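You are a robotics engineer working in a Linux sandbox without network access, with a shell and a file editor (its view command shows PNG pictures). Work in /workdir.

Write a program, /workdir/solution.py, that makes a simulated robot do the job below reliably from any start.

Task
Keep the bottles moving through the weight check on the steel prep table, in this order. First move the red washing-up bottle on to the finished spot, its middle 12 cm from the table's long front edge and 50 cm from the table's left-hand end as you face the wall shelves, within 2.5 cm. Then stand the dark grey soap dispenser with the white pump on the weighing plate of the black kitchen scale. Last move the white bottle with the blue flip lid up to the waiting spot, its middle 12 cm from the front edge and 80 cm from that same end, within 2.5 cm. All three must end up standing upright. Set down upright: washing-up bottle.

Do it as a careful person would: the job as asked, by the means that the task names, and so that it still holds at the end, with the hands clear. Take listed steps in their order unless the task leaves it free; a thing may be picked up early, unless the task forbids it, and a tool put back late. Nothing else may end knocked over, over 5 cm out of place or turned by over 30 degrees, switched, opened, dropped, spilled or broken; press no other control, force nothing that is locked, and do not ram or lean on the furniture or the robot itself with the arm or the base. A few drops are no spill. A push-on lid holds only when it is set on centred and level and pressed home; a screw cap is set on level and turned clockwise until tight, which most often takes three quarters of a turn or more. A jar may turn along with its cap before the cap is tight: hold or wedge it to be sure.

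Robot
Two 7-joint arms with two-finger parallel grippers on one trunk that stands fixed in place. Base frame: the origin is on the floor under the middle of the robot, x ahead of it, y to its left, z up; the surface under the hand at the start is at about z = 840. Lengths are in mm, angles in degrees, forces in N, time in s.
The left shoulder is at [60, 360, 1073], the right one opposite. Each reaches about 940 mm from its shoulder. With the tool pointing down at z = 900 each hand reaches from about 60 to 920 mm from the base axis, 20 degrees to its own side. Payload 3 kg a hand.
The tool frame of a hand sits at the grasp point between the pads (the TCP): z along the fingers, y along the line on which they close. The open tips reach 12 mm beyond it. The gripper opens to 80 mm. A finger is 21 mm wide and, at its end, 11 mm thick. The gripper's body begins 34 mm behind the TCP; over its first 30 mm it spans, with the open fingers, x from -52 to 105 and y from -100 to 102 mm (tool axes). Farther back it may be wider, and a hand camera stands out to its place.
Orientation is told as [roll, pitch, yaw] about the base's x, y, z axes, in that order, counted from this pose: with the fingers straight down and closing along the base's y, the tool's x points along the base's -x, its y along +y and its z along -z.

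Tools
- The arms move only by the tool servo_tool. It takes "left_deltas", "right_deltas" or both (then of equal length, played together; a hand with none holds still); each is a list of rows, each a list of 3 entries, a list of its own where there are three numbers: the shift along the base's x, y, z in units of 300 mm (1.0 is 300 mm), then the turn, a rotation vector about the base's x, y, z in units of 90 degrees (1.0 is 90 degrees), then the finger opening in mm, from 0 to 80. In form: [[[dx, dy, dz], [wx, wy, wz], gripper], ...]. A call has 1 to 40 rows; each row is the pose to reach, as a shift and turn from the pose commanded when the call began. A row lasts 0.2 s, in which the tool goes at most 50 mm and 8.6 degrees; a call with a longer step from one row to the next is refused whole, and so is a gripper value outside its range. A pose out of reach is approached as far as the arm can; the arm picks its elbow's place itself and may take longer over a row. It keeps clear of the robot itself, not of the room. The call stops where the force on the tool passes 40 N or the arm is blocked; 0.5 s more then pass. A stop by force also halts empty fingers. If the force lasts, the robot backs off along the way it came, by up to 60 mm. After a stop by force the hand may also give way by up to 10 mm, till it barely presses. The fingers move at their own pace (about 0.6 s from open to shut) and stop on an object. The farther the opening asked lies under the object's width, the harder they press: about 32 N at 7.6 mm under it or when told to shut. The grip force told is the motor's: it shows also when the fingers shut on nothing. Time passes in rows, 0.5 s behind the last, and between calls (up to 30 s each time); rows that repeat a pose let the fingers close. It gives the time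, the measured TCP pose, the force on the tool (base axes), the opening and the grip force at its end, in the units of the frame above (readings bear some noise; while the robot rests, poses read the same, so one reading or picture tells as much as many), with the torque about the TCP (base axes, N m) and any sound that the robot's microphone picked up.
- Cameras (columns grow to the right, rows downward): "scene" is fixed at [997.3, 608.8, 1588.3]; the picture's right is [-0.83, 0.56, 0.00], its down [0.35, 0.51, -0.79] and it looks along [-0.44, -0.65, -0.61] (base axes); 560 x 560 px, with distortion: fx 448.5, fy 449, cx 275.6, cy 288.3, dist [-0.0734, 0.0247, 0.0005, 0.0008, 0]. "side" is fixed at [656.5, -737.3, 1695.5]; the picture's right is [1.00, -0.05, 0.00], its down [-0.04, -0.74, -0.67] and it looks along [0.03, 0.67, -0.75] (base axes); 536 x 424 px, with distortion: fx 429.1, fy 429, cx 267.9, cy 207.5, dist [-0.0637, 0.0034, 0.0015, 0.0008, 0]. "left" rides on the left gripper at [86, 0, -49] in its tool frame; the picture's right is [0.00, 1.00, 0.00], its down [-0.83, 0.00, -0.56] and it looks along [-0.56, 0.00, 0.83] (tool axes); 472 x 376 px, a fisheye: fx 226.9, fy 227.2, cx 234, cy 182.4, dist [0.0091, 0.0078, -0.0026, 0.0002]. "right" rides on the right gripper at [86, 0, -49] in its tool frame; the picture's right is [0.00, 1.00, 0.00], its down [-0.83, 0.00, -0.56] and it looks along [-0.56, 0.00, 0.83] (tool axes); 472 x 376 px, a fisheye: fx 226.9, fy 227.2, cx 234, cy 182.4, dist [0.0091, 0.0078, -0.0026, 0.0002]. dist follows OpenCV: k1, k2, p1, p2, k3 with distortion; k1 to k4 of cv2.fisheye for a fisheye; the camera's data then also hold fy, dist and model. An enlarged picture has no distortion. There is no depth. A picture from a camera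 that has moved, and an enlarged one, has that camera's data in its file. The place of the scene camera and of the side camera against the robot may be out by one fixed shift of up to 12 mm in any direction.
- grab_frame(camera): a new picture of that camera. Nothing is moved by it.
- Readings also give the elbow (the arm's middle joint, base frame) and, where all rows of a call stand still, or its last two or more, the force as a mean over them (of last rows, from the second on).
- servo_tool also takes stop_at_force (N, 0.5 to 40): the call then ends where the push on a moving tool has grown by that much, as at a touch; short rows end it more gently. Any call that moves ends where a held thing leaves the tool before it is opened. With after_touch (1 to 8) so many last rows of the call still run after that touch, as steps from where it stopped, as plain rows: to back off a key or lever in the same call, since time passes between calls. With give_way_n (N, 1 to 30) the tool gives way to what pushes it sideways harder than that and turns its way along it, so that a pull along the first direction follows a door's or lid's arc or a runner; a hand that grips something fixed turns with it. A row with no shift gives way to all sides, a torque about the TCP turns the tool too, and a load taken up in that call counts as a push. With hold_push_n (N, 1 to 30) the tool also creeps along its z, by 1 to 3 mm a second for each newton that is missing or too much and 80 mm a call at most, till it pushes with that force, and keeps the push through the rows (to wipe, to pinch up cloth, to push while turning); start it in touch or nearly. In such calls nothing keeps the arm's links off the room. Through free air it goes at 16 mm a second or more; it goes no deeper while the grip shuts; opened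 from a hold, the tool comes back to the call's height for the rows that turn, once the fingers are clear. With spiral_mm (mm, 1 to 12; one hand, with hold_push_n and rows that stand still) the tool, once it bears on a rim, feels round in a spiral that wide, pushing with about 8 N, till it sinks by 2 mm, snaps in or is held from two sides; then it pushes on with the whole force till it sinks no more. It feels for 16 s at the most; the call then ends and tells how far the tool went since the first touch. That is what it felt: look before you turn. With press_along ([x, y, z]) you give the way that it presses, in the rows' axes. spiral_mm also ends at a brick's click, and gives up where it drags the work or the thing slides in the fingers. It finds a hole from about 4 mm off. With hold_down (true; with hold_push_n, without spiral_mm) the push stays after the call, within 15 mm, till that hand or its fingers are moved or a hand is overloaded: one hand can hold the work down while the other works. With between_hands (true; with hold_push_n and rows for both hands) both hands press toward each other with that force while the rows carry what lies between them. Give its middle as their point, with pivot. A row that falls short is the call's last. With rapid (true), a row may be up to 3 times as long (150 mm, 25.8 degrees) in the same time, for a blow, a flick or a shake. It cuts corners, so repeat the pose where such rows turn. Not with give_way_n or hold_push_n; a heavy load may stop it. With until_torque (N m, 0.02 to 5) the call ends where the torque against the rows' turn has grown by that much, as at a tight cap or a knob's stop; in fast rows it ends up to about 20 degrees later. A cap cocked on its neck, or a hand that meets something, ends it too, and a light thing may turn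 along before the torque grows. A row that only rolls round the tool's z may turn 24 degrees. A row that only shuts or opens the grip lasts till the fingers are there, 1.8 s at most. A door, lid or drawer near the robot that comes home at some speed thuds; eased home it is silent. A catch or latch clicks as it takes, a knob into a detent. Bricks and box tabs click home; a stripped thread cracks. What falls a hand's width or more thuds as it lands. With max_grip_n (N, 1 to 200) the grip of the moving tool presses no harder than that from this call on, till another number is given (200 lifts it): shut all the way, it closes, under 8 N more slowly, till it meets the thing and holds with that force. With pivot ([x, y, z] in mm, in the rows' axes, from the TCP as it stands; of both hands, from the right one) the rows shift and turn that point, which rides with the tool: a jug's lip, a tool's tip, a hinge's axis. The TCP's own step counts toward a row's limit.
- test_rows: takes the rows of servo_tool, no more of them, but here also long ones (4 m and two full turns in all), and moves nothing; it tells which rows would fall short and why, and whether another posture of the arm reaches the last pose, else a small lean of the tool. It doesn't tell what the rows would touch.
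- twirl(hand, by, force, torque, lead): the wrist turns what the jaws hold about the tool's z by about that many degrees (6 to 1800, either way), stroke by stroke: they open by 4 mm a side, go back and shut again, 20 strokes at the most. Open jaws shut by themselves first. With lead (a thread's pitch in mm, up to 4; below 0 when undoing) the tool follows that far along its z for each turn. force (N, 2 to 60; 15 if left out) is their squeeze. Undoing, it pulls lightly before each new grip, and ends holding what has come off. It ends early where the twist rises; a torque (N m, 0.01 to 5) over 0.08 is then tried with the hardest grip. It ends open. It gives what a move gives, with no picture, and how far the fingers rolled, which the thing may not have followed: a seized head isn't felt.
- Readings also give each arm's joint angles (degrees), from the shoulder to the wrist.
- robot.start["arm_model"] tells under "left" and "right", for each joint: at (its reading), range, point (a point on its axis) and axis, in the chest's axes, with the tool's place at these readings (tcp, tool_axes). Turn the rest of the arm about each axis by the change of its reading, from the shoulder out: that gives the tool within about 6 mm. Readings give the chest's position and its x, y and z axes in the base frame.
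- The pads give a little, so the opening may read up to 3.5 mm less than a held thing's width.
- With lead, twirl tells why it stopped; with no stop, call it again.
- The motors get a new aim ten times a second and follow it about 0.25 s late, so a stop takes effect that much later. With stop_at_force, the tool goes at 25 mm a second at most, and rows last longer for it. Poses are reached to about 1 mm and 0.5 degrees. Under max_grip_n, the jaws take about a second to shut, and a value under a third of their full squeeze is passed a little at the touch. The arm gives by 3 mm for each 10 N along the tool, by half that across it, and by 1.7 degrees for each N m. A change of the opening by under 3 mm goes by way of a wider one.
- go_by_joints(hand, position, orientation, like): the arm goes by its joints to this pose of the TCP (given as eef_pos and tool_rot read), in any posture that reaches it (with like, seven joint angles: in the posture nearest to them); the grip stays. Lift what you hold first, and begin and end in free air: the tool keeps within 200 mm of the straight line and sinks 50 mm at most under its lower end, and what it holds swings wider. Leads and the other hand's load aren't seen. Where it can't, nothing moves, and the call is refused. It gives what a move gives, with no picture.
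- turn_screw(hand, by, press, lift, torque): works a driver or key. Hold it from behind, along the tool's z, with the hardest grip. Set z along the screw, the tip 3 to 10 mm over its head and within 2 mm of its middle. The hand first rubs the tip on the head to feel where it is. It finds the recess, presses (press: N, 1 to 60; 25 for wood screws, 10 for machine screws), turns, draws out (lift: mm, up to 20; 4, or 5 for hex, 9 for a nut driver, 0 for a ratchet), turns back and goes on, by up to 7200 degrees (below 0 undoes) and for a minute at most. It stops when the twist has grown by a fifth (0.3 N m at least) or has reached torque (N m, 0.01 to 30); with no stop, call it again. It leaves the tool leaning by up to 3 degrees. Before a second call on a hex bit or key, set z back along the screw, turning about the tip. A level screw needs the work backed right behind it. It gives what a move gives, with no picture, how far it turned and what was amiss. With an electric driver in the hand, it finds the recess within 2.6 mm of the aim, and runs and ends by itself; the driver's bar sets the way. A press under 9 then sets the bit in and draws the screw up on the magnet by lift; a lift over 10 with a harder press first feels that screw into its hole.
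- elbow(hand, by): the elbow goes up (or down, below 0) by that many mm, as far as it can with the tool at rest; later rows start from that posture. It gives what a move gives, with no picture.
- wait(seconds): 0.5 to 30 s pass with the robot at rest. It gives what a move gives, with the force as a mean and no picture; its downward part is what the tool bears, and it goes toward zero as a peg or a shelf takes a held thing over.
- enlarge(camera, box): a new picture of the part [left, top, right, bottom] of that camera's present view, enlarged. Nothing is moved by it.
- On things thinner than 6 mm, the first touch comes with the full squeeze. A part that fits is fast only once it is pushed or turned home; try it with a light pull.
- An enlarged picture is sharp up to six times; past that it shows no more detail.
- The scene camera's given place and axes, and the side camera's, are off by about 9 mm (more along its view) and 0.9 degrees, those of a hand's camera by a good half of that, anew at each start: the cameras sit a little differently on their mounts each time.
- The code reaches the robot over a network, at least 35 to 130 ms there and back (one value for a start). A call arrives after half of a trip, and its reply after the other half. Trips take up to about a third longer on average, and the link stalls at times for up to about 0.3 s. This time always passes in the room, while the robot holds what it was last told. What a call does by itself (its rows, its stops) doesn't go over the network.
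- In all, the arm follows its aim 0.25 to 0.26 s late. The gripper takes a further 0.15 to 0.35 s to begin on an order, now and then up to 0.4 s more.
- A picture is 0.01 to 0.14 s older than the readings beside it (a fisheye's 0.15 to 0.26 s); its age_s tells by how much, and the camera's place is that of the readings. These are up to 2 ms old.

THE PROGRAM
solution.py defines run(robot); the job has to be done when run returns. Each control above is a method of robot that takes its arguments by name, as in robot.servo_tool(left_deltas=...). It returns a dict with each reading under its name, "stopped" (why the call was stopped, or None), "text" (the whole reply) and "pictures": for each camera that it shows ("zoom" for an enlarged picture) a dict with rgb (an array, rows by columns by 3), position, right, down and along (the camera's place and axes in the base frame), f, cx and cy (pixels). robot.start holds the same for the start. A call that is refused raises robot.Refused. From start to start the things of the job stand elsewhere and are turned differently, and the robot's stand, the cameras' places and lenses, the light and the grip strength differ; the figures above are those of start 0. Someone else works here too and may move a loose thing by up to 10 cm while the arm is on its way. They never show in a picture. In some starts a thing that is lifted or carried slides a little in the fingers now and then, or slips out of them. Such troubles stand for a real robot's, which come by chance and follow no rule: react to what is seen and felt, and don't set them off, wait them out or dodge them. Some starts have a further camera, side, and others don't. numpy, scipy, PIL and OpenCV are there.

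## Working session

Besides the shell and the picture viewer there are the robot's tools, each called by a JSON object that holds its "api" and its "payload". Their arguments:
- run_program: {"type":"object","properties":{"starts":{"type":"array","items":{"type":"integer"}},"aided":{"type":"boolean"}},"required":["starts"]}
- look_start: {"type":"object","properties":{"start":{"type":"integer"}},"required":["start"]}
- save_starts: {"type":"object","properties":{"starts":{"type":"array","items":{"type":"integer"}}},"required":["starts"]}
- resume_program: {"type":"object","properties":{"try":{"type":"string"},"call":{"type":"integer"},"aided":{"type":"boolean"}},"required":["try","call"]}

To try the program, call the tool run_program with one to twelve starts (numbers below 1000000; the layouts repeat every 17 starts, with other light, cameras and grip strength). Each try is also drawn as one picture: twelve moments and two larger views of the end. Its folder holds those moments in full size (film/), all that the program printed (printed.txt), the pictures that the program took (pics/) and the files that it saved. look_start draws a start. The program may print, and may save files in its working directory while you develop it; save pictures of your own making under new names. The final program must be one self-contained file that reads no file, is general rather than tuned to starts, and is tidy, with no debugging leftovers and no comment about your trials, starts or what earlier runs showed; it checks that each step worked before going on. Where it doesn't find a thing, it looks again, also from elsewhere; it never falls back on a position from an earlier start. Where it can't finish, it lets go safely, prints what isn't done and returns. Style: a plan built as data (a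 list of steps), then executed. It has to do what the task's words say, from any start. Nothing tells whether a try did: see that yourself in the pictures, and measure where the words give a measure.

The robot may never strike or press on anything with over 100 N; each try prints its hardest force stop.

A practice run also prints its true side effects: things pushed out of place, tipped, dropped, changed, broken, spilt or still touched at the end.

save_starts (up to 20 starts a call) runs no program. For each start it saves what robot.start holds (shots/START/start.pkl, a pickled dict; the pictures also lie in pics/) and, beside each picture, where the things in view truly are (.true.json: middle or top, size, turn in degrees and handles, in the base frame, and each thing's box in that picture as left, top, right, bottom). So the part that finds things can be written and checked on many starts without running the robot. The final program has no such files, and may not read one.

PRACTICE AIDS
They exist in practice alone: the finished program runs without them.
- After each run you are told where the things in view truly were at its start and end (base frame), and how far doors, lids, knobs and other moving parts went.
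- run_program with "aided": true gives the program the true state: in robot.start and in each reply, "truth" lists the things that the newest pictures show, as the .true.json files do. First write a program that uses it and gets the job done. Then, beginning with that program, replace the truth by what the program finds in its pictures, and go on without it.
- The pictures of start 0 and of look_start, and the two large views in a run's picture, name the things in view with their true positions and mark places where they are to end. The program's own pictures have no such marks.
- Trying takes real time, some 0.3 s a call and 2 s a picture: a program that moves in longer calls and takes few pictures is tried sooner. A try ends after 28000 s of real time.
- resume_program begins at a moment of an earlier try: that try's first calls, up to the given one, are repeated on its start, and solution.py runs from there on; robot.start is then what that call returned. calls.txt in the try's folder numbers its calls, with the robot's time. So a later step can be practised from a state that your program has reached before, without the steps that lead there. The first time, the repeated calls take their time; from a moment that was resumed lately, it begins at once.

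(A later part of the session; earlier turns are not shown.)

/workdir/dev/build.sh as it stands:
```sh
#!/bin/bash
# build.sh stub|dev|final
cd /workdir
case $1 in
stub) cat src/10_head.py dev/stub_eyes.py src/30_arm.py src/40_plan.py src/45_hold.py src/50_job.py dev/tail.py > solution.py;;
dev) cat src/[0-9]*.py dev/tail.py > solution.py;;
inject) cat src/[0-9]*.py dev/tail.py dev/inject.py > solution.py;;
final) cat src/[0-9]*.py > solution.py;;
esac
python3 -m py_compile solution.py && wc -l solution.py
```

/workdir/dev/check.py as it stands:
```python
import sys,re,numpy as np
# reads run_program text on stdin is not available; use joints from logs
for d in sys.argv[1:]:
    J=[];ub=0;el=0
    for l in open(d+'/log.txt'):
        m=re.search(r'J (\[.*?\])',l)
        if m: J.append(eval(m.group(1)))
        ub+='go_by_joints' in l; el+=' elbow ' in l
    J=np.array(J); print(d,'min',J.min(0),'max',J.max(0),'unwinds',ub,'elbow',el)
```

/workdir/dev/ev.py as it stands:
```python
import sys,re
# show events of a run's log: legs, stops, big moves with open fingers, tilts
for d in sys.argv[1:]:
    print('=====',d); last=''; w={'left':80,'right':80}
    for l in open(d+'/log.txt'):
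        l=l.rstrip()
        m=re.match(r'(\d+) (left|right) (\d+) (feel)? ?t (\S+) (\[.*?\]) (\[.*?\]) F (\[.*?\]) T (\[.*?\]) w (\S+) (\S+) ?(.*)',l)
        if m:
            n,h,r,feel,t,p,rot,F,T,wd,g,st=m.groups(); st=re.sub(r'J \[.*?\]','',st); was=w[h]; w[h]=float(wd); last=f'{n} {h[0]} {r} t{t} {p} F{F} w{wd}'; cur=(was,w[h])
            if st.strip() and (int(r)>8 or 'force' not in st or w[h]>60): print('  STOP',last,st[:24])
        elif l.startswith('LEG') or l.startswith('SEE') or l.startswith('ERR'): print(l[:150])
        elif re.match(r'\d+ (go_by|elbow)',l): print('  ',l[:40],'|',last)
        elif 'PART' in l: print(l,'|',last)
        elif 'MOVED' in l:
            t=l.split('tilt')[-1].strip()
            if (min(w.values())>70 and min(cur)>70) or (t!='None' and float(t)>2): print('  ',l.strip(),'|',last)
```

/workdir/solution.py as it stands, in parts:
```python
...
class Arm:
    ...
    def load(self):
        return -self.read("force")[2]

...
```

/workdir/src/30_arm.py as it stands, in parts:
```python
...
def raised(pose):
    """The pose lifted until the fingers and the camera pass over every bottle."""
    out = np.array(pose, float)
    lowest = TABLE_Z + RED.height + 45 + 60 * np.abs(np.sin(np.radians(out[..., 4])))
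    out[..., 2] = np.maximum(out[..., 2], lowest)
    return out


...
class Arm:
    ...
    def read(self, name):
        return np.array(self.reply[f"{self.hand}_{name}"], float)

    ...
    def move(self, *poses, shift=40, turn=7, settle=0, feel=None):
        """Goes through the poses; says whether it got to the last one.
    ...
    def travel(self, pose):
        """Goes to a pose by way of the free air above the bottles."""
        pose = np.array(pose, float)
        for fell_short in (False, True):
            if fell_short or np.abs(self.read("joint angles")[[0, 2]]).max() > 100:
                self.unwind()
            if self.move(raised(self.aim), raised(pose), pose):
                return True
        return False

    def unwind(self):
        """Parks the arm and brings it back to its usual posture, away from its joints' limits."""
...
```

{"api": "run_program", "payload": {"starts": [80,87,97,100]}}

```text
start 80: the program ran to its end; ended at 363 s after 163 calls; force stops 0; side effects: none; picture: runs/030_start80/film.png
truly, at the start (base frame, mm): washing-up liquid middle [644.0, 100.0, 952.0], turned 0.0 degrees; front of the prep table top [690.0, -180.0, 840.0], turned 0.0 degrees; grey soap dispenser middle [672.0, -396.0, 912.0], turned -170.0 degrees; kitchen scale pan top [968.0, -190.0, 858.0], turned -90.0 degrees; cream cleaner middle [585.0, -200.0, 943.0], turned 0.0 degrees; cream cleaner flip lid middle [585.0, -200.0, 1050.0], turned to -0.0 degrees (shut 0.0, open 150.0); soap pump middle [674.0, -390.0, 1006.0], slid to -0.0 (shut 0.0, open 13.0); sink plug middle [880.0, 240.0, 858.0], turned 0.0 degrees; scrubbing brush middle [899.0, 47.0, 882.0], turned 80.0 degrees; sponge middle [960.0, 180.0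, 856.0]
truly, at the end (base frame, mm): washing-up liquid middle [681.0, 185.0, 952.0], turned 0.0 degrees; front of the prep table top [690.0, -180.0, 840.0], turned 0.0 degrees; grey soap dispenser middle [966.0, -187.0, 930.0], turned 145.0 degrees; kitchen scale pan top [968.0, -190.0, 858.0], turned -90.0 degrees; cream cleaner middle [680.0, -114.0, 943.0], turned 1.0 degrees
truly, parts that move: cream cleaner flip lid turns from 0 (shut) to 150 (open) degrees: -0 at the start, -0 to 0.1 on the way, -0 at the end; soap pump slides from 0 (shut) to 13 (open) mm: -0 at the start, -0 to -0 on the way, -0 at the end; kitchen scale tare button slides from 0 (shut) to 2 (open) mm: -0 at the start, -0 to -0 on the way, -0 at the end; spray bottle trigger turns from 0 (shut) to 20 (open) degrees: -0 at the start, -0 to -0 on the way, -0 at the end
Done: the red washing-up bottle stands on the finished spot, 3 mm from its middle.
Done: the soap dispenser stands on the scale's weighing plate, 5 mm from its middle.
Done: the white bottle stands on the waiting spot, 1 mm from its middle.
calls 163 legs 5 t 362.7 real 489

start 87: the program ran to its end; ended at 300 s after 141 calls; force stops 0; side effects: none; picture: runs/030_start87/film.png
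truly, at the start (base frame, mm): washing-up liquid middle [763.0, 278.0, 952.0], turned 0.0 degrees; front of the prep table top [690.0, -130.0, 840.0], turned 0.0 degrees; grey soap dispenser middle [752.0, -67.0, 912.0], turned 91.0 degrees; kitchen scale pan top [968.0, -140.0, 858.0], turned -90.0 degrees; cream cleaner middle [669.0, -363.0, 943.0], turned 0.0 degrees; cream cleaner flip lid middle [669.0, -363.0, 1050.0], turned to -0.0 degrees (shut 0.0, open 150.0); soap pump middle [758.0, -70.0, 1006.0], slid to -0.0 (shut 0.0, open 13.0); sink plug middle [880.0, 290.0, 858.0], turned 0.0 degrees; kitchen scale tare button middle [864.0, -195.0, 859.0], slid to -0.0 (shut 0.0, open 2.0); scrubbing brush middle [899.0, 97.0, 882.0], turned 80.0 degrees
truly, at the end (base frame, mm): washing-up liquid middle [680.0, 241.0, 952.0], turned 0.0 degrees; front of the prep table top [690.0, -130.0, 840.0], turned 0.0 degrees; grey soap dispenser middle [958.0, -139.0, 930.0], turned 91.0 degrees; kitchen scale pan top [968.0, -140.0, 858.0], turned -90.0 degrees; cream cleaner middle [680.0, -58.0, 943.0], turned 0.0 degrees
truly, parts that move: cream cleaner flip lid turns from 0 (shut) to 150 (open) degrees: -0 at the start, -0 to 0.5 on the way, 0 at the end; soap pump slides from 0 (shut) to 13 (open) mm: -0 at the start, -0 to -0 on the way, -0 at the end; kitchen scale tare button slides from 0 (shut) to 2 (open) mm: -0 at the start, -0 to -0 on the way, -0 at the end; spray bottle trigger turns from 0 (shut) to 20 (open) degrees: -0 at the start, -0 to -0 on the way, -0 at the end
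Done: the red washing-up bottle stands on the finished spot, 1 mm from its middle.
Done: the soap dispenser stands on the scale's weighing plate, 12 mm from its middle.
Done: the white bottle stands on the waiting spot, 0 mm from its middle.
calls 141 legs 4 t 299.6 real 382

start 97: the program ran to its end; ended at 258 s after 117 calls; force stops 0; side effects: none; picture: runs/030_start97/film.png
truly, at the start (base frame, mm): washing-up liquid middle [644.0, 100.0, 952.0], turned 0.0 degrees; front of the prep table top [690.0, -180.0, 840.0], turned 0.0 degrees; grey soap dispenser middle [672.0, -396.0, 912.0], turned -170.0 degrees; kitchen scale pan top [968.0, -190.0, 858.0], turned -90.0 degrees; cream cleaner middle [585.0, -200.0, 943.0], turned 0.0 degrees; soap pump middle [674.0, -390.0, 1006.0], slid to -0.0 (shut 0.0, open 13.0); cream cleaner flip lid middle [585.0, -200.0, 1050.0], turned to -0.0 degrees (shut 0.0, open 150.0); kitchen scale tare button middle [864.0, -245.0, 859.0], slid to -0.0 (shut 0.0, open 2.0); scrubbing brush middle [899.0, 47.0, 882.0], turned 80.0 degrees; sink plug middle [880.0, 240.0, 858.0], turned 0.0 degrees; tomato middle [920.0, -430.0, 869.0], turned 0.0 degrees
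truly, at the end (base frame, mm): washing-up liquid middle [677.0, 185.0, 952.0], turned 0.0 degrees; front of the prep table top [690.0, -180.0, 840.0], turned 0.0 degrees; grey soap dispenser middle [947.0, -189.0, 930.0], turned -170.0 degrees; kitchen scale pan top [968.0, -190.0, 858.0], turned -90.0 degrees; cream cleaner middle [680.0, -116.0, 943.0], turned -2.0 degrees
truly, parts that move: soap pump slides from 0 (shut) to 13 (open) mm: -0 at the start, -0 to -0 on the way, -0 at the end; cream cleaner flip lid turns from 0 (shut) to 150 (open) degrees: -0 at the start, -0 to 0.1 on the way, -0 at the end; kitchen scale tare button slides from 0 (shut) to 2 (open) mm: -0 at the start, -0 to -0 on the way, -0 at the end; spray bottle trigger turns from 0 (shut) to 20 (open) degrees: -0 at the start, -0 to -0 on the way, -0 at the end
Done: the red washing-up bottle stands on the finished spot, 3 mm from its middle.
Done: the soap dispenser stands on the scale's weighing plate, 22 mm from its middle.
Done: the white bottle stands on the waiting spot, 2 mm from its middle.
calls 117 legs 3 t 258.1 real 349

start 100: the program ran to its end; ended at 290 s after 140 calls; force stops 0; side effects: none; picture: runs/030_start100/film.png
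truly, at the start (base frame, mm): washing-up liquid middle [611.0, 82.0, 952.0], turned 0.0 degrees; front of the prep table top [690.0, -180.0, 840.0], turned 0.0 degrees; grey soap dispenser middle [632.0, -305.0, 912.0], turned 25.0 degrees; kitchen scale pan top [968.0, -190.0, 858.0], turned -90.0 degrees; cream cleaner middle [805.0, -320.0, 943.0], turned 0.0 degrees; soap pump middle [632.0, -312.0, 1006.0], slid to -0.0 (shut 0.0, open 13.0); cream cleaner flip lid middle [805.0, -320.0, 1050.0], turned to -0.0 degrees (shut 0.0, open 150.0); kitchen scale tare button middle [864.0, -245.0, 859.0], slid to -0.0 (shut 0.0, open 2.0); scrubbing brush middle [899.0, 47.0, 882.0], turned 80.0 degrees; sink plug middle [880.0, 240.0, 858.0], turned 0.0 degrees; tomato middle [920.0, -430.0, 869.0], turned 0.0 degrees; sponge middle [960.0, 180.0, 856.0]
truly, at the end (base frame, mm): washing-up liquid middle [678.0, 185.0, 952.0], turned 0.0 degrees; front of the prep table top [690.0, -180.0, 840.0], turned 0.0 degrees; grey soap dispenser middle [966.0, -193.0, 930.0], turned 115.0 degrees; kitchen scale pan top [968.0, -190.0, 858.0], turned -90.0 degrees; cream cleaner middle [680.0, -117.0, 943.0], turned 1.0 degrees
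truly, parts that move: soap pump slides from 0 (shut) to 13 (open) mm: -0 at the start, -0 to -0 on the way, -0 at the end; cream cleaner flip lid turns from 0 (shut) to 150 (open) degrees: -0 at the start, -0 to 0.2 on the way, -0 at the end; kitchen scale tare button slides from 0 (shut) to 2 (open) mm: -0 at the start, -0 to -0 on the way, -0 at the end; spray bottle trigger turns from 0 (shut) to 20 (open) degrees: -0 at the start, -0 to -0 on the way, -0 at the end
Done: the red washing-up bottle stands on the finished spot, 3 mm from its middle.
Done: the soap dispenser stands on the scale's weighing plate, 3 mm from its middle.
Done: the white bottle stands on the waiting spot, 3 mm from its middle.
calls 140 legs 4 t 289.9 real 373
```

```bash
cd /workdir; python3 dev/ev.py runs/030_start* | cut -c1-170; python3 dev/check.py runs/030_start*
```

```text
===== runs/030_start100
LEG ('red w', 'left', 0, 173, [[611, 78, 0], [679, 183, 0]]) 0.4s
LEG ('soap ', 'right', 0, 1118, [[632, -309, -92], [737, -204, -17]]) 4.4s
LEG ('soap ', 'right', 50, 369, [[737, -205, -17], [842, -175, -17], [947, -175, -17], [967, -194, -2]]) 1.0s
   67 elbow {'hand': 'right', 'by': -30} | 66 r 10 t146.5 [685.2, -190.5, 1156.3] F[-0.7, 0.4, -0.5] w79.8
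  STOP 86 r 11 t185.5 [966.6, -193.9, 1003.0] F[0.2, 0.1, -4.0] w26.8 stopped in row 5 (right 
   101 go_by_joints {'hand': 'right', 'posi | 100 r 2 t207.4 [480.7, -599.9, 1259.7] F[-0.1, -0.3, 0.5] w79.5
LEG ('white', 'right', 0, 458, [[805, -322, -43], [790, -322, -43], [679, -117, -43]]) 0.3s
===== runs/030_start80
LEG ('red w', 'left', 0, 110, [[644, 99, -4], [680, 186, -4]]) 0.3s
LEG ('white', 'right', 0, 926, [[586, -199, -45], [631, -199, -45], [781, -334, -45], [781, -454, -45], [670, -554, -45]]) 5.6s
LEG ('soap ', 'right', 0, 1200, [[673, -395, 57], [763, -290, 12]]) 1.7s
LEG ('soap ', 'right', 50, 447, [[765, -291, 27], [780, -216, 27], [870, -171, 27], [964, -188, 27]]) 0.8s
   85 elbow {'hand': 'right', 'by': -30} | 84 r 10 t197.0 [716.8, -315.0, 1155.8] F[0.2, 0.8, -0.2] w80.0
   86 elbow {'hand': 'right', 'by': -30} | 84 r 10 t197.0 [716.8, -315.0, 1155.8] F[0.2, 0.8, -0.2] w80.0
   87 elbow {'hand': 'right', 'by': -30} | 84 r 10 t197.0 [716.8, -315.0, 1155.8] F[0.2, 0.8, -0.2] w80.0
   88 elbow {'hand': 'right', 'by': -30} | 84 r 10 t197.0 [716.8, -315.0, 1155.8] F[0.2, 0.8, -0.2] w80.0
   89 elbow {'hand': 'right', 'by': -30} | 84 r 10 t197.0 [716.8, -315.0, 1155.8] F[0.2, 0.8, -0.2] w80.0
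  STOP 108 r 12 t243.2 [965.0, -187.5, 1003.7] F[-0.1, 0.2, -2.3] w26.8 stopped in row 5 (right 
   123 go_by_joints {'hand': 'right', 'posi | 122 r 2 t266.2 [480.1, -600.0, 1260.3] F[-0.2, -0.3, 0.0] w80.0
LEG ('white', 'right', 0, 457, [[669, -554, -45], [680, -114, -45]]) 0.4s
===== runs/030_start87
LEG ('red w', 'left', 0, 98, [[762, 279, 2], [680, 242, 2]]) 0.2s
LEG ('soap ', 'right', 50, 489, [[751, -67, 2], [781, -112, 2], [916, -142, 2], [961, -157, 2]]) 2.0s
   47 elbow {'hand': 'right', 'by': -30} | 46 r 12 t113.8 [696.3, -68.5, 1156.8] F[-0.2, 1.1, -0.1] w79.9
LEG ('soap ', 'right', 50, 449, [[767, -93, 2], [827, -123, 2], [956, -139, 2]]) 1.0s
   68 elbow {'hand': 'right', 'by': -30} | 67 r 3 t147.4 [713.3, -93.8, 1156.3] F[0.2, 0.2, -0.4] w79.7
  STOP 87 r 12 t184.3 [955.7, -138.8, 1003.4] F[0.3, 0.4, -3.6] w26.7 stopped in row 6 (right 
   102 go_by_joints {'hand': 'right', 'posi | 101 r 2 t208.2 [478.5, -600.4, 1259.2] F[0.3, -0.4, 0.2] w79.8
LEG ('white', 'right', 0, 321, [[667, -363, -45], [679, -58, -45]]) 0.3s
===== runs/030_start97
LEG ('red w', 'left', 0, 110, [[643, 99, -4], [678, 186, -4]]) 0.2s
LEG ('soap ', 'right', 42, 840, [[674, -396, 29], [809, -201, 44], [854, -171, 44], [949, -187, 29]]) 1.2s
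  STOP 65 r 12 t156.4 [948.3, -186.7, 1004.6] F[0.8, -0.1, -3.0] w26.7 stopped in row 6 (right 
LEG ('white', 'right', 0, 488, [[585, -200, 43], [615, -200, 43], [680, -114, 43]]) 0.3s
runs/030_start100 min [-113  -16  -32   29 -108   31  -28] max [ 27  78 122 121   7 127 103] unwinds 1 elbow 1
runs/030_start80 min [-114  -15  -27   28 -100   19  -69] max [ 23  85 122 121  56 128  66] unwinds 1 elbow 5
runs/030_start87 min [-112  -17  -36   22 -111   23  -29] max [ 26  78 123 112   9 131  94] unwinds 1 elbow 2
runs/030_start97 min [-18 -17 -36  32 -10  21 -98] max [ 28  62  16 134  75 126  26] unwinds 0 elbow 0
```

```bash
cd /workdir; awk '/^(5[0-9]|6[0-6]) /,/^67 /' runs/030_start87/log.txt | sed -E 's/ T \[[^]]*\]//' | cut -c1-200 | sed -n 1,40p
```

```text
50 right 7 feel t 123.2 [697.9, -69.5, 1029.0] [-0.2, -49.9, 2.0] F [-0.2, -1.0, -0.7] w 79.9 0.0  J [-31, 34, 64, 112, -101, 39, 94]  
51 wait [0.1, 0.5, 0.7] [0.3, 0.5, -0.3] 80.4 79.9
52 grab_frame {'camera': 'right'}
see follow soap  (751, -67, 90, 840) moved 0 q 0.56 0s
53 right 6 feel t 128.5 [751.5, -67.3, 985.6] [-0.2, -49.9, 2.0] F [0.5, 0.0, -0.2] w 79.9 0.0  J [-24, 45, 58, 101, -106, 40, 91]  
54 wait [-0.9, 0.6, 0.4] [0.1, -0.6, 0.4] 80.4 79.9
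55 grab_frame {'camera': 'right'}
see between_fingers soap  0.48
56 right 3  t 131.6 [751.8, -67.2, 985.3] [-0.4, -49.9, 2.2] F [0.8, 1.3, 1.0] w 27.0 24.9  J [-24, 45, 58, 101, -106, 40, 91]  
57 right 2  t 132.7 [752.8, -67.8, 995.5] [-0.2, -49.9, 2.0] F [0.3, -0.5, -3.5] w 27.0 25.1  J [-24, 44, 58, 101, -105, 40, 90]  
58 wait [0.5, 0.1, -0.4] [0.5, -0.1, -4.6] 80.4 27.0
59 right 6 feel t 136.2 [768.5, -93.0, 994.6] [-0.1, -49.9, 2.0] F [0.5, -0.3, -0.9] w 30.5 0.1 stopped in row 5 (right hand): the force on the tool changed by as much as was asked; the commanded pose
60 wait [-0.7, 0.3, -0.2] [1.0, -0.3, 1.0] 80.4 26.4
61 wait [0.6, -0.7, 0.3] [0.1, -0.9, 0.9] 80.4 26.4
62 right 3  t 140.7 [768.3, -92.6, 994.5] [-0.1, -49.9, 2.4] F [0.0, 0.0, -0.4] w 79.7 0.1  J [-26, 45, 57, 100, -105, 37, 88]  
63 right 4  t 142.2 [714.0, -94.7, 1039.3] [-0.1, -49.9, 2.4] F [0.0, 0.5, 0.3] w 79.7 0.0  J [-34, 33, 63, 111, -99, 35, 90]  
64 wait [-0.6, 0.5, -0.4] [-0.4, 0.2, 0.1] 80.4 79.7
65 grab_frame {'camera': 'right'}
see follow soap  (767, -93, 90, 840) moved 1 q 0.57 0s
66 right 4  t 145.1 [715.3, -94.5, 1156.0] [-0.2, -49.7, 2.4] F [0.6, -0.3, -1.2] w 79.7 0.0  J [-42, 25, 74, 107, -79, 37, 73]  
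WORLD {'prep ': (562, 743, 0, 840), 'kitch': (947, -141, 0, 840), 'red w': (679, 242, 0, 840), 'white': (667, -364, 0, 840), 'soap ': (767, -93, 90, 840)}
LEG ('soap ', 'right', 50, 449, [[767, -93, 2], [827, -123, 2], [956, -139, 2]]) 1.0s
67 right 3  t 147.4 [713.3, -93.8, 1156.3] [-0.1, -49.9, 2.4] F [0.2, 0.2, -0.4] w 79.7 0.0  J [-43, 25, 74, 108, -79, 37, 73]  
```

```bash
cd /workdir; python3 - <<'E'
def sub(f,a,b):
    s=open(f).read(); assert s.count(a)==1,(f,a,s.count(a)); open(f,'w').write(s.replace(a,b))
sub('src/30_arm.py','''        for fell_short in (False, True):
            if fell_short or np.abs(self.read("joint angles")[[0, 2]]).max() > 100:
                self.unwind()
            if self.move(raised(self.aim), raised(pose), pose):
                return True
        return False
''','''        if np.abs(self.read("joint angles")[[0, 2]]).max() > 100:
            self.unwind()
        arrived = self.move(raised(self.aim), raised(pose), pose)
        if arrived or self.reply["stopped"]:
            return arrived
        self.unwind()
        return self.move(raised(self.aim), raised(pose), pose)
''')
E
dev/build.sh final; awk 'length>100' solution.py; python3 -m pyflakes solution.py 2>/dev/null; cat src/20_shapes.py src/22_view.py src/24_find.py
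```

```text
1196 solution.py


# ---------------------------------------------------------------- shapes
# A shape is a list of convex pieces. Each piece has a tone: how it differs
# from its surroundings in lightness, redness and blueness.

LIGHT, DARK, REDDISH, BLUISH = (1, 0, 0), (-1, 0, 0), (0, 1.5, 0), (0, 0, 2)
PALE, NAVY = (0.5, 0, 0), (-0.5, 0, 0.5)
PADS = "finger pads"


def ring(z, half_x, half_y=None, rounding=None, middle=(0, 0)):
    """The outline of a circle or a rounded rectangle at a height."""
    half = np.array([half_x, half_y or half_x])
    rounding = half.min() if rounding is None else rounding
    angle = np.radians(np.arange(9, 360, 18))
    round_ = np.column_stack([np.cos(angle), np.sin(angle)])
    xy = middle + np.sign(round_) * (half - rounding) + rounding * round_
    return np.column_stack([xy, np.full(len(xy), z)])


def stack(tone, *rings):
    return [(np.vstack(pair), tone) for pair in zip(rings, rings[1:])]


def prism(tone, heights, *outline, **more):
    return stack(tone, *[ring(z, *outline, **more) for z in heights])


class Shape:
    def __init__(self, *parts):
        points, tones = zip(*[piece for part in parts for piece in part])
        self.points, self.tones = np.array(points), np.array(tones)
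        self.heights = self.points[..., 2].mean(axis=1)

    def at(self, place):
        """The pieces' points when the thing stands at a place."""
        return np.dstack([place.to_base(self.points[..., :2]), self.points[..., 2] + place.z])


SHAPES = {
    RED: Shape(
        stack(REDDISH, ring(0, 38, 20), ring(30, 40.5, 16.5), ring(65, 35, 12.5), ring(95, 37, 23),
              ring(125, 37, 24), ring(160, 23, 18), ring(194, 12.5)),
        prism(LIGHT, (194, 210), 15), prism(LIGHT, (211, 223.5), 8.5)),
    WHITE: Shape(
        prism(PALE, (0, 20, 108, 118, 133, 148.5), 40, 21, 19),
        prism(NAVY, (20, 108, 118, 133), 36, 12, middle=(0, -10)),      # front label
        prism(NAVY, (108, 118), 34, 12, middle=(0, 10)),                # band on the back label
        stack(PALE, ring(148.5, 40, 21, 19), ring(168, 29, 16.5), ring(191, 16.5)),
        prism(BLUISH, (191, 214), 19.5), prism(BLUISH, (205, 211), 6, 4, 1, middle=(0, -19.5))),
    SOAP: Shape(
        prism(DARK, (0, 60, 117.5), 41.5, 26, 17.5), prism(LIGHT, (117.5, 122.5), 42, 26.5, 19.5),
        prism(PALE, (126, 141.5), 14), prism(PALE, (144, 157), 6),
        stack(PALE, ring(153.5, 9), ring(169.5, 13), ring(173, 11.5)),
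        stack(LIGHT, ring(168, 4), ring(168, 4, middle=turn2(NOZZLE_TURN) @ (33.5, 0)))),
    SCALE: Shape(
        prism(DARK, (4.5, 18), 106.5, 83.5, 8), prism(LIGHT, (18, 18), 13, 31, 1, middle=(-86, 0))),
    PADS: Shape(*[
        stack(DARK, ring(-4.5, 10, 4.5, 1, (0, 45 * side)),
              ring(11.5, 7.5, 5, 1, (-1, 45.5 * side)))
        for side in (-1, 1)]),
}
HAND_SHAPE = Shape(
    *[stack(LIGHT, ring(14, 12, 9, 1, (0, 47 * side)), ring(-10, 13, 12, 1, (0, 50 * side)),
            ring(-36, 16, 17, 1, (0, 57 * side))) for side in (-1, 1)],
    *[prism(LIGHT, (-33, -70), 26, 11, 1, middle=(0, y)) for y in range(-130, 131, 20)])


# ---------------------------------------------------------------- seeing

FINE, COARSE, ROUGH = 1, 2, 4       # how many times a picture is shrunk for comparing
FAINTEST = np.float32([0.05, 0.025, 0.02])    # contrast that counts, for each part of a tone


def contrast(image):
    return cv2.GaussianBlur(image, (0, 0), 1) - cv2.GaussianBlur(image, (0, 0), 3)


def pyramid(image):
    return {k: cv2.resize(np.float32(image), None, fx=1 / k, fy=1 / k, interpolation=cv2.INTER_AREA)
            for k in (FINE, COARSE, ROUGH)}


class View:
    """A hand camera's picture, prepared for comparing with shapes."""

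    def __init__(self, picture, tool_position, tool_axes, mount_error):
        self.picture, self.mount_error = picture, mount_error
        self.tool_position, self.tool_axes = tool_position, tool_axes
        self.axes = np.array([picture["right"], picture["down"], picture["along"]], float)
        r, g, b = cv2.split(np.float32(picture["rgb"]))
        total = r + g + b + 40
        self.lightness = np.log(total)
        tones = cv2.merge([self.lightness, np.maximum(r - np.maximum(g, b), 0) / total,
                           np.maximum(b - np.maximum(r, g), 0) / total])
        self.signs = {k: np.tanh(contrast(image) / FAINTEST / k ** 0.75)
                      for k, image in pyramid(tones).items()}
        self.lit = cv2.erode(np.uint8(cv2.blur(total, (3, 3)) > 55), np.ones((11, 11))) > 0

    @cached_property
    def clear(self):
        """Where the picture shows the room rather than the hand."""
        return self.lit & ~self.covered(self.on_tool(HAND_SHAPE))

    @property
    def position(self):
        return np.array(self.picture["position"]) + self.mount_error @ self.axes

    def distance(self, xy):
        return np.linalg.norm(xy - self.position[:2])

    def on_tool(self, shape):
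        return self.tool_position + shape.points @ self.tool_axes.T

    def project(self, points):
        """Pixel positions of points in the base frame."""
        p = self.picture
        local = (points - self.position) @ self.axes.T
        aside = np.hypot(local[..., 0], local[..., 1]) + 1e-6
        angle = np.arctan2(aside, local[..., 2])
        radius = angle * np.polyval([*p["dist"][3::-1], 1], np.minimum(angle, 1.6) ** 2)
        return (p["cx"], p["cy"]) + (radius / aside)[..., None] * local[..., :2] * (p["f"], p["fy"])

    def sample(self, points):
        """The lightness at points, and whether these are in clear view."""
        where = np.moveaxis(self.project(points)[..., ::-1], -1, 0)
        return (ndimage.map_coordinates(self.lightness, where, order=1),
                ndimage.map_coordinates(self.clear, where, order=0))

    def covered(self, pieces):
        mask = np.zeros(self.lit.shape, np.uint8)
        for points in pieces:
            cv2.fillConvexPoly(mask, cv2.convexHull(np.int32(self.project(points))), 1)
        return cv2.dilate(mask, np.ones((5, 5))) > 0

    def compare(self, shape, pieces, level, masks, darkest=-1.0):
        """How much of a shape's outline the picture bears out, and how much it could."""
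        outlines = (self.project(pieces) + 0.5) / level
        size = masks[level].shape[::-1]
        low = np.clip(outlines.min(axis=(0, 1)) - 6, 0, size).astype(int)
        high = np.clip(outlines.max(axis=(0, 1)) + 6, 0, size).astype(int)
        if (high - low).min() < 2:
            return np.zeros(2)
        canvas = np.zeros((*(3 * (high - low))[::-1], 3), np.int8)
        corners = np.int32(((outlines - low) * 3 - 0.5) * 16)
        away = np.linalg.norm(pieces.mean(axis=1) - self.position, axis=1)
        colours = 4 * np.maximum(shape.tones, darkest)
        overhead = pieces[..., 2].min(axis=1) > self.position[2]
        for i in np.lexsort((-away, np.where(overhead, -shape.heights, shape.heights))):
            cv2.fillConvexPoly(canvas, cv2.convexHull(corners[i]), colours[i].tolist(), shift=4)
        drawn = cv2.resize(np.float32(canvas), tuple(high - low), interpolation=cv2.INTER_AREA)
        window = np.s_[low[1]:high[1], low[0]:high[0]]
        expected = contrast(drawn) * masks[level][window][..., None] * (level / 12)
        return np.array([np.vdot(expected, self.signs[level][window]), np.abs(expected).sum()])


def climb(score, start, steps, halvings):
    """Takes ever shorter steps to where the score is highest."""
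    best, top = np.array(start, float), score(start)
    steps = np.diag(steps) if np.ndim(steps) == 1 else np.array(steps)
    for moves in (steps / 2 ** k for k in range(halvings + 1)):
        for _ in range(12):
            before = top
            for move in moves:
                for candidate in (best + move, best - move):
                    if (value := score(candidate)) > top:
                        best, top = candidate, value
                        break
            if top == before:
                break
    return best, top


def calibrate(views):
    """Finds how far a camera sits off its stated place, from the finger pads in its views.

    Gives the share of the pads' outline that the views then bear out.
    """
    pads, masks = SHAPES[PADS], [pyramid(view.lit) for view in views]

    def score(error, level):
        views[0].mount_error[:] = error
        agreed, possible = sum(view.compare(pads, view.on_tool(pads), level, mask)
                               for view, mask in zip(views, masks))
        return agreed / (possible + 1)

    rough, coarse, fine = (partial(score, level=level) for level in (ROUGH, COARSE, FINE))
    steps = np.array([[1, 0, 0], [0, 1, 0], [0, 0.6, 1.4]])      # across and towards the pads
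    guesses = np.mgrid[-15:16:3, -18:19:3, -20:21:4].reshape(3, -1).T @ steps
    guesses = sorted(guesses, key=rough)[-10:]
    error, _ = max((climb(coarse, guess, 2 * steps, 1) for guess in guesses), key=itemgetter(1))
    views[0].mount_error[:], share = climb(fine, error, steps, 2)
    return share


# ---------------------------------------------------------------- finding

SURE_FIT, GOOD_FIT, FAIR_FIT, POOR_FIT = 0.42, 0.30, 0.26, 0.18     # shares of an outline borne out
TURNS = range(0, 360, 30)
FRONT_RIM, END_RIM = (-2.0, 26.0), (0.0, 30.0)      # lines along the table's edges
MAP_STEP = 1.5
SIGHT = 560.0            # things further from a camera are not judged by it


def find_table(views):
    """The table's front left corner, from the two lines of its rim."""
    xs, ys = np.arange(350, 1000, MAP_STEP), np.arange(-700, 1100, MAP_STEP)
    points = np.stack(np.broadcast_arrays(xs[:, None], ys, TABLE_Z), -1)
    edges, seen = np.zeros((2, len(xs), len(ys))), 0.3
    for view in views:
        light, clear = view.sample(points)
        clear &= np.abs(ys - view.position[1]) < 620
        for axis in (0, 1):
            slope = ndimage.gaussian_filter(light, np.roll((1, 8), axis), np.roll((1, 0), axis))
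            edges[axis] += clear * np.tanh(np.abs(slope) / 0.03)
        seen = seen + clear
    edges /= seen

    def along_lines(edge_map, origin, inward, spans, offsets):
        xy = origin.to_base(offsets[:, None, None] * inward + spans[:, None] * inward[::-1])
        index = np.moveaxis((xy - (xs[0], ys[0])) / MAP_STEP, -1, 0)
        return ndimage.map_coordinates(edge_map, index, order=1)

    def rim(edge_map, origin, inward, spans, offsets, lines):
        outer, inner = (along_lines(edge_map, origin, inward, spans, offsets + line).mean(axis=1)
                        for line in lines)
        return ndimage.gaussian_filter1d(np.sqrt(outer * inner), 2)

    ahead, rightwards = np.array([1.0, 0.0]), np.array([0.0, -1.0])
    depths, yaws = np.arange(380.0, 720), np.arange(-10, 10.1, 0.25)
    fronts = np.array([rim(edges[0], Place(0, 0, yaw), ahead, np.arange(-500, 550, 10.0),
                           depths, FRONT_RIM) for yaw in yaws])
    turn, depth = np.unravel_index(fronts.argmax(), fronts.shape)
    front = Place(*Place(0, 0, yaws[turn]).to_base((depths[depth], 0)), yaws[turn])

    ends = np.arange(-1000.0, -500)
    sides = rim(edges[1], front, rightwards, -np.arange(40, 260, 5.0), ends, END_RIM)
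    line = along_lines(edges[0], front, rightwards, -np.arange(23, 30.0), ends).mean(axis=1)
    line_begins = ndimage.gaussian_filter1d(line, 30, order=1) * 75
    end = (sides + line_begins / 2).argmax()
    if min(fronts.max(), sides[end]) < 0.2:
        return None
    return Place(*front.to_base(ends[end] * rightwards), front.yaw)


class Fit:
    """Compares one thing's shape with some views.

    Given a place to look near, it leaves out what other bottles hide there.
    """

    def __init__(self, thing, views, world, near=None):
        self.thing, self.world, self.near = thing, world, near
        self.sights = [(view, pyramid(view.clear & ~view.covered(self.in_front(view))))
                       for view in views if near is None or view.distance(near.xy) < SIGHT]

    def in_front(self, view):
        for other in BOTTLES:
            if self.near and other in self.world and other is not self.thing:
                place = self.world[other]
                if self.thing is SCALE or view.distance(place.xy) < view.distance(self.near.xy):
                    yield from SHAPES[other].at(place)

    def place(self, state):
        x, y, yaw = state
        on_scale = (self.thing is not SCALE and SCALE in self.world
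                    and self.world[SCALE].outside((x, y), SCALE_HALF) < 0)
        return Place(x, y, wrap(yaw), TABLE_Z + SCALE_HEIGHT * on_scale)

    def compare(self, state, level):
        place, shape = self.place(state), SHAPES[self.thing]
        pieces = shape.at(place)
        darkest = 0.0 if place.z > TABLE_Z else -1.0      # dark parts don't show against the scale
        return sum((view.compare(shape, pieces, level, masks, darkest)
                    for view, masks in self.sights
                    if self.near or view.distance(place.xy) < SIGHT), np.zeros(2))

    def score(self, state, level=FINE):
        agreed, possible = self.compare(state, level)
        return agreed / np.sqrt(possible + 25)

    def share(self, state, level=FINE):
        agreed, possible = self.compare(state, level)
        return agreed / (possible + 25)

    def best(self, yaws):
        """The best place near the given one, starting from some turns, and its share."""
        rough, coarse = (partial(self.score, level=level) for level in (ROUGH, COARSE))
        shifts = np.mgrid[-10:11:10, -10:11:10].reshape(2, -1).T
        state = max(([*self.near.xy + shift, yaw] for shift in shifts for yaw in yaws), key=rough)
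        state, _ = climb(rough, state, [[6, 0, 0], [0, 6, 0]], 1)
        state, _ = max((climb(coarse, (*state[:2], yaw), (4, 4, 8), 1) for yaw in yaws),
                       key=itemgetter(1))
        flips = (0, 180) if len(yaws) > 1 else (0,)
        state, _ = max((climb(self.score, state + (0, 0, flip), (2, 2, 4), 1) for flip in flips),
                       key=itemgetter(1))
        return self.place(state), self.share(state)


def likely_places(thing, views, world):
    """Where a thing was last, then where its blurred shape best fits the views."""
    if thing in world:
        yield world[thing]
    depths, yaws = ((200, 560), (0, 45, 90, 135)) if thing is SCALE else ((10, 500), (45, 135))
    grid = np.stack(np.meshgrid(np.arange(*depths, 24), np.arange(-1500, -50, 24)), -1)
    xy, fit = world[TABLE].to_base(grid), Fit(thing, views, world)
    shares = np.array([[max(fit.share((*at, yaw), ROUGH) for yaw in yaws) for at in row]
                       for row in xy])
    peaks = shares == ndimage.maximum_filter(shares, 3)
    for at in xy[peaks][np.argsort(-shares[peaks])[:6]]:
        yield Place(*at)


def find(thing, views, world):
    found, top = None, SURE_FIT if thing is SCALE else GOOD_FIT
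    for guess in likely_places(thing, views, world):
        place, share = Fit(thing, views, world, guess).best(TURNS)
        if share > top:
            found, top = place, share
        if found and top > SURE_FIT:
            break
    return found


def find_all(views, world):
    """The places of the things that the views show."""
    table = world.get(TABLE) or find_table(views)
    if table is None:
        return {}
    found = {TABLE: table}
    for thing in (SCALE, *BOTTLES):
        if place := find(thing, views, {**world, **found}):
            found[thing] = place
    return found


def follow(thing, view, world):
    """The thing's place, if the view shows it near where it was."""
    place, share = Fit(thing, [view], world, world[thing]).best([world[thing].yaw])
    return place if share > FAIR_FIT else None


def between_fingers(bottle, view, world):
    last = world[bottle]
    fit = Fit(bottle, [view], world, last)
    return any(fit.share((*last.xy, last.yaw), level) > POOR_FIT for level in (COARSE, ROUGH))


def has_left(thing, view, world):
    """Whether the view shows the thing's place well, but not the thing."""
    last = world[thing]
    fit = Fit(thing, [view], world, last)
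    if fit.compare((*last.xy, last.yaw), FINE)[1] < 130:
        return False
    place, share = fit.best([last.yaw])
    return share < POOR_FIT or np.linalg.norm(place.xy - last.xy) > 25
```

```bash
cd /workdir; python3 dev/plantest.py 2 12 15 | cut -c1-170
```

```text
2 [ 968. -140.]
   red w left 0 104 [[763, 278, 0], [680, 240, 0]] 0.2s
   miss 0
   soap  right 42 596 [[752, -67, 3], [797, -112, 3], [917, -142, 3], [947, -157, 3]] 0.8s
   miss 27
   white right 0 320 [[669, -363, -45], [680, -60, -45]] 0.3s
   miss 0
12 [ 968. -190.]
   red w left 0 108 [[644, 100, 0], [680, 190, 0]] 0.2s
   miss 0
   soap  right 42 828 [[672, -396, 27], [807, -201, 42], [852, -171, 42], [951, -187, 27]] 0.9s
   miss 17
   white right 0 486 [[585, -200, -45], [615, -200, -45], [680, -110, -45]] 0.2s
   miss 0
15 [ 968. -190.]
   red w left 0 178 [[611, 82, 0], [680, 190, 0]] 0.2s
   miss 0
   soap  right 0 1259 [[632, -305, -93], [737, -200, -18]] 1.6s
   soap  right 42 509 [[737, -200, -18], [842, -170, -18], [932, -170, -3], [953, -186, -3]] 0.8s
   miss 16
   white right 0 433 [[805, -320, -45], [790, -320, -45], [680, -110, -45]] 0.3s
   miss 0
```

```bash
cd /workdir; cp solution.py dev/final_v3.py; python3 - <<'E'
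import json,glob
for t in json.load(open(glob.glob('shots/2/pics/*scene.true.json')[0]))['things']:
    if 'scale' in t['name'] or 'dispenser' in t['name']: print({k:v for k,v in t.items() if k!='box'})
E
```

```text
{'name': 'grey soap dispenser', 'centre': [752.0, -67.0, 912.0], 'size': [87.0, 56.0, 144.0], 'yaw': 91.0, 'tilt': 0, 'foot_top_z': [840.0, 984.0]}
{'name': 'kitchen scale pan', 'top': [968.0, -140.0, 858.0], 'size': [146.0, 140.0], 'yaw': -90.0}
{'name': 'kitchen scale tare button', 'centre': [864.0, -195.0, 859.0], 'handles': [[864.0, -195.0, 861.0]], 'moves': 'slides', 'axis': [0.0, 0.0, -1.0], 'now': -0.0, 'shut_open': [0.0, 2.0]}
```

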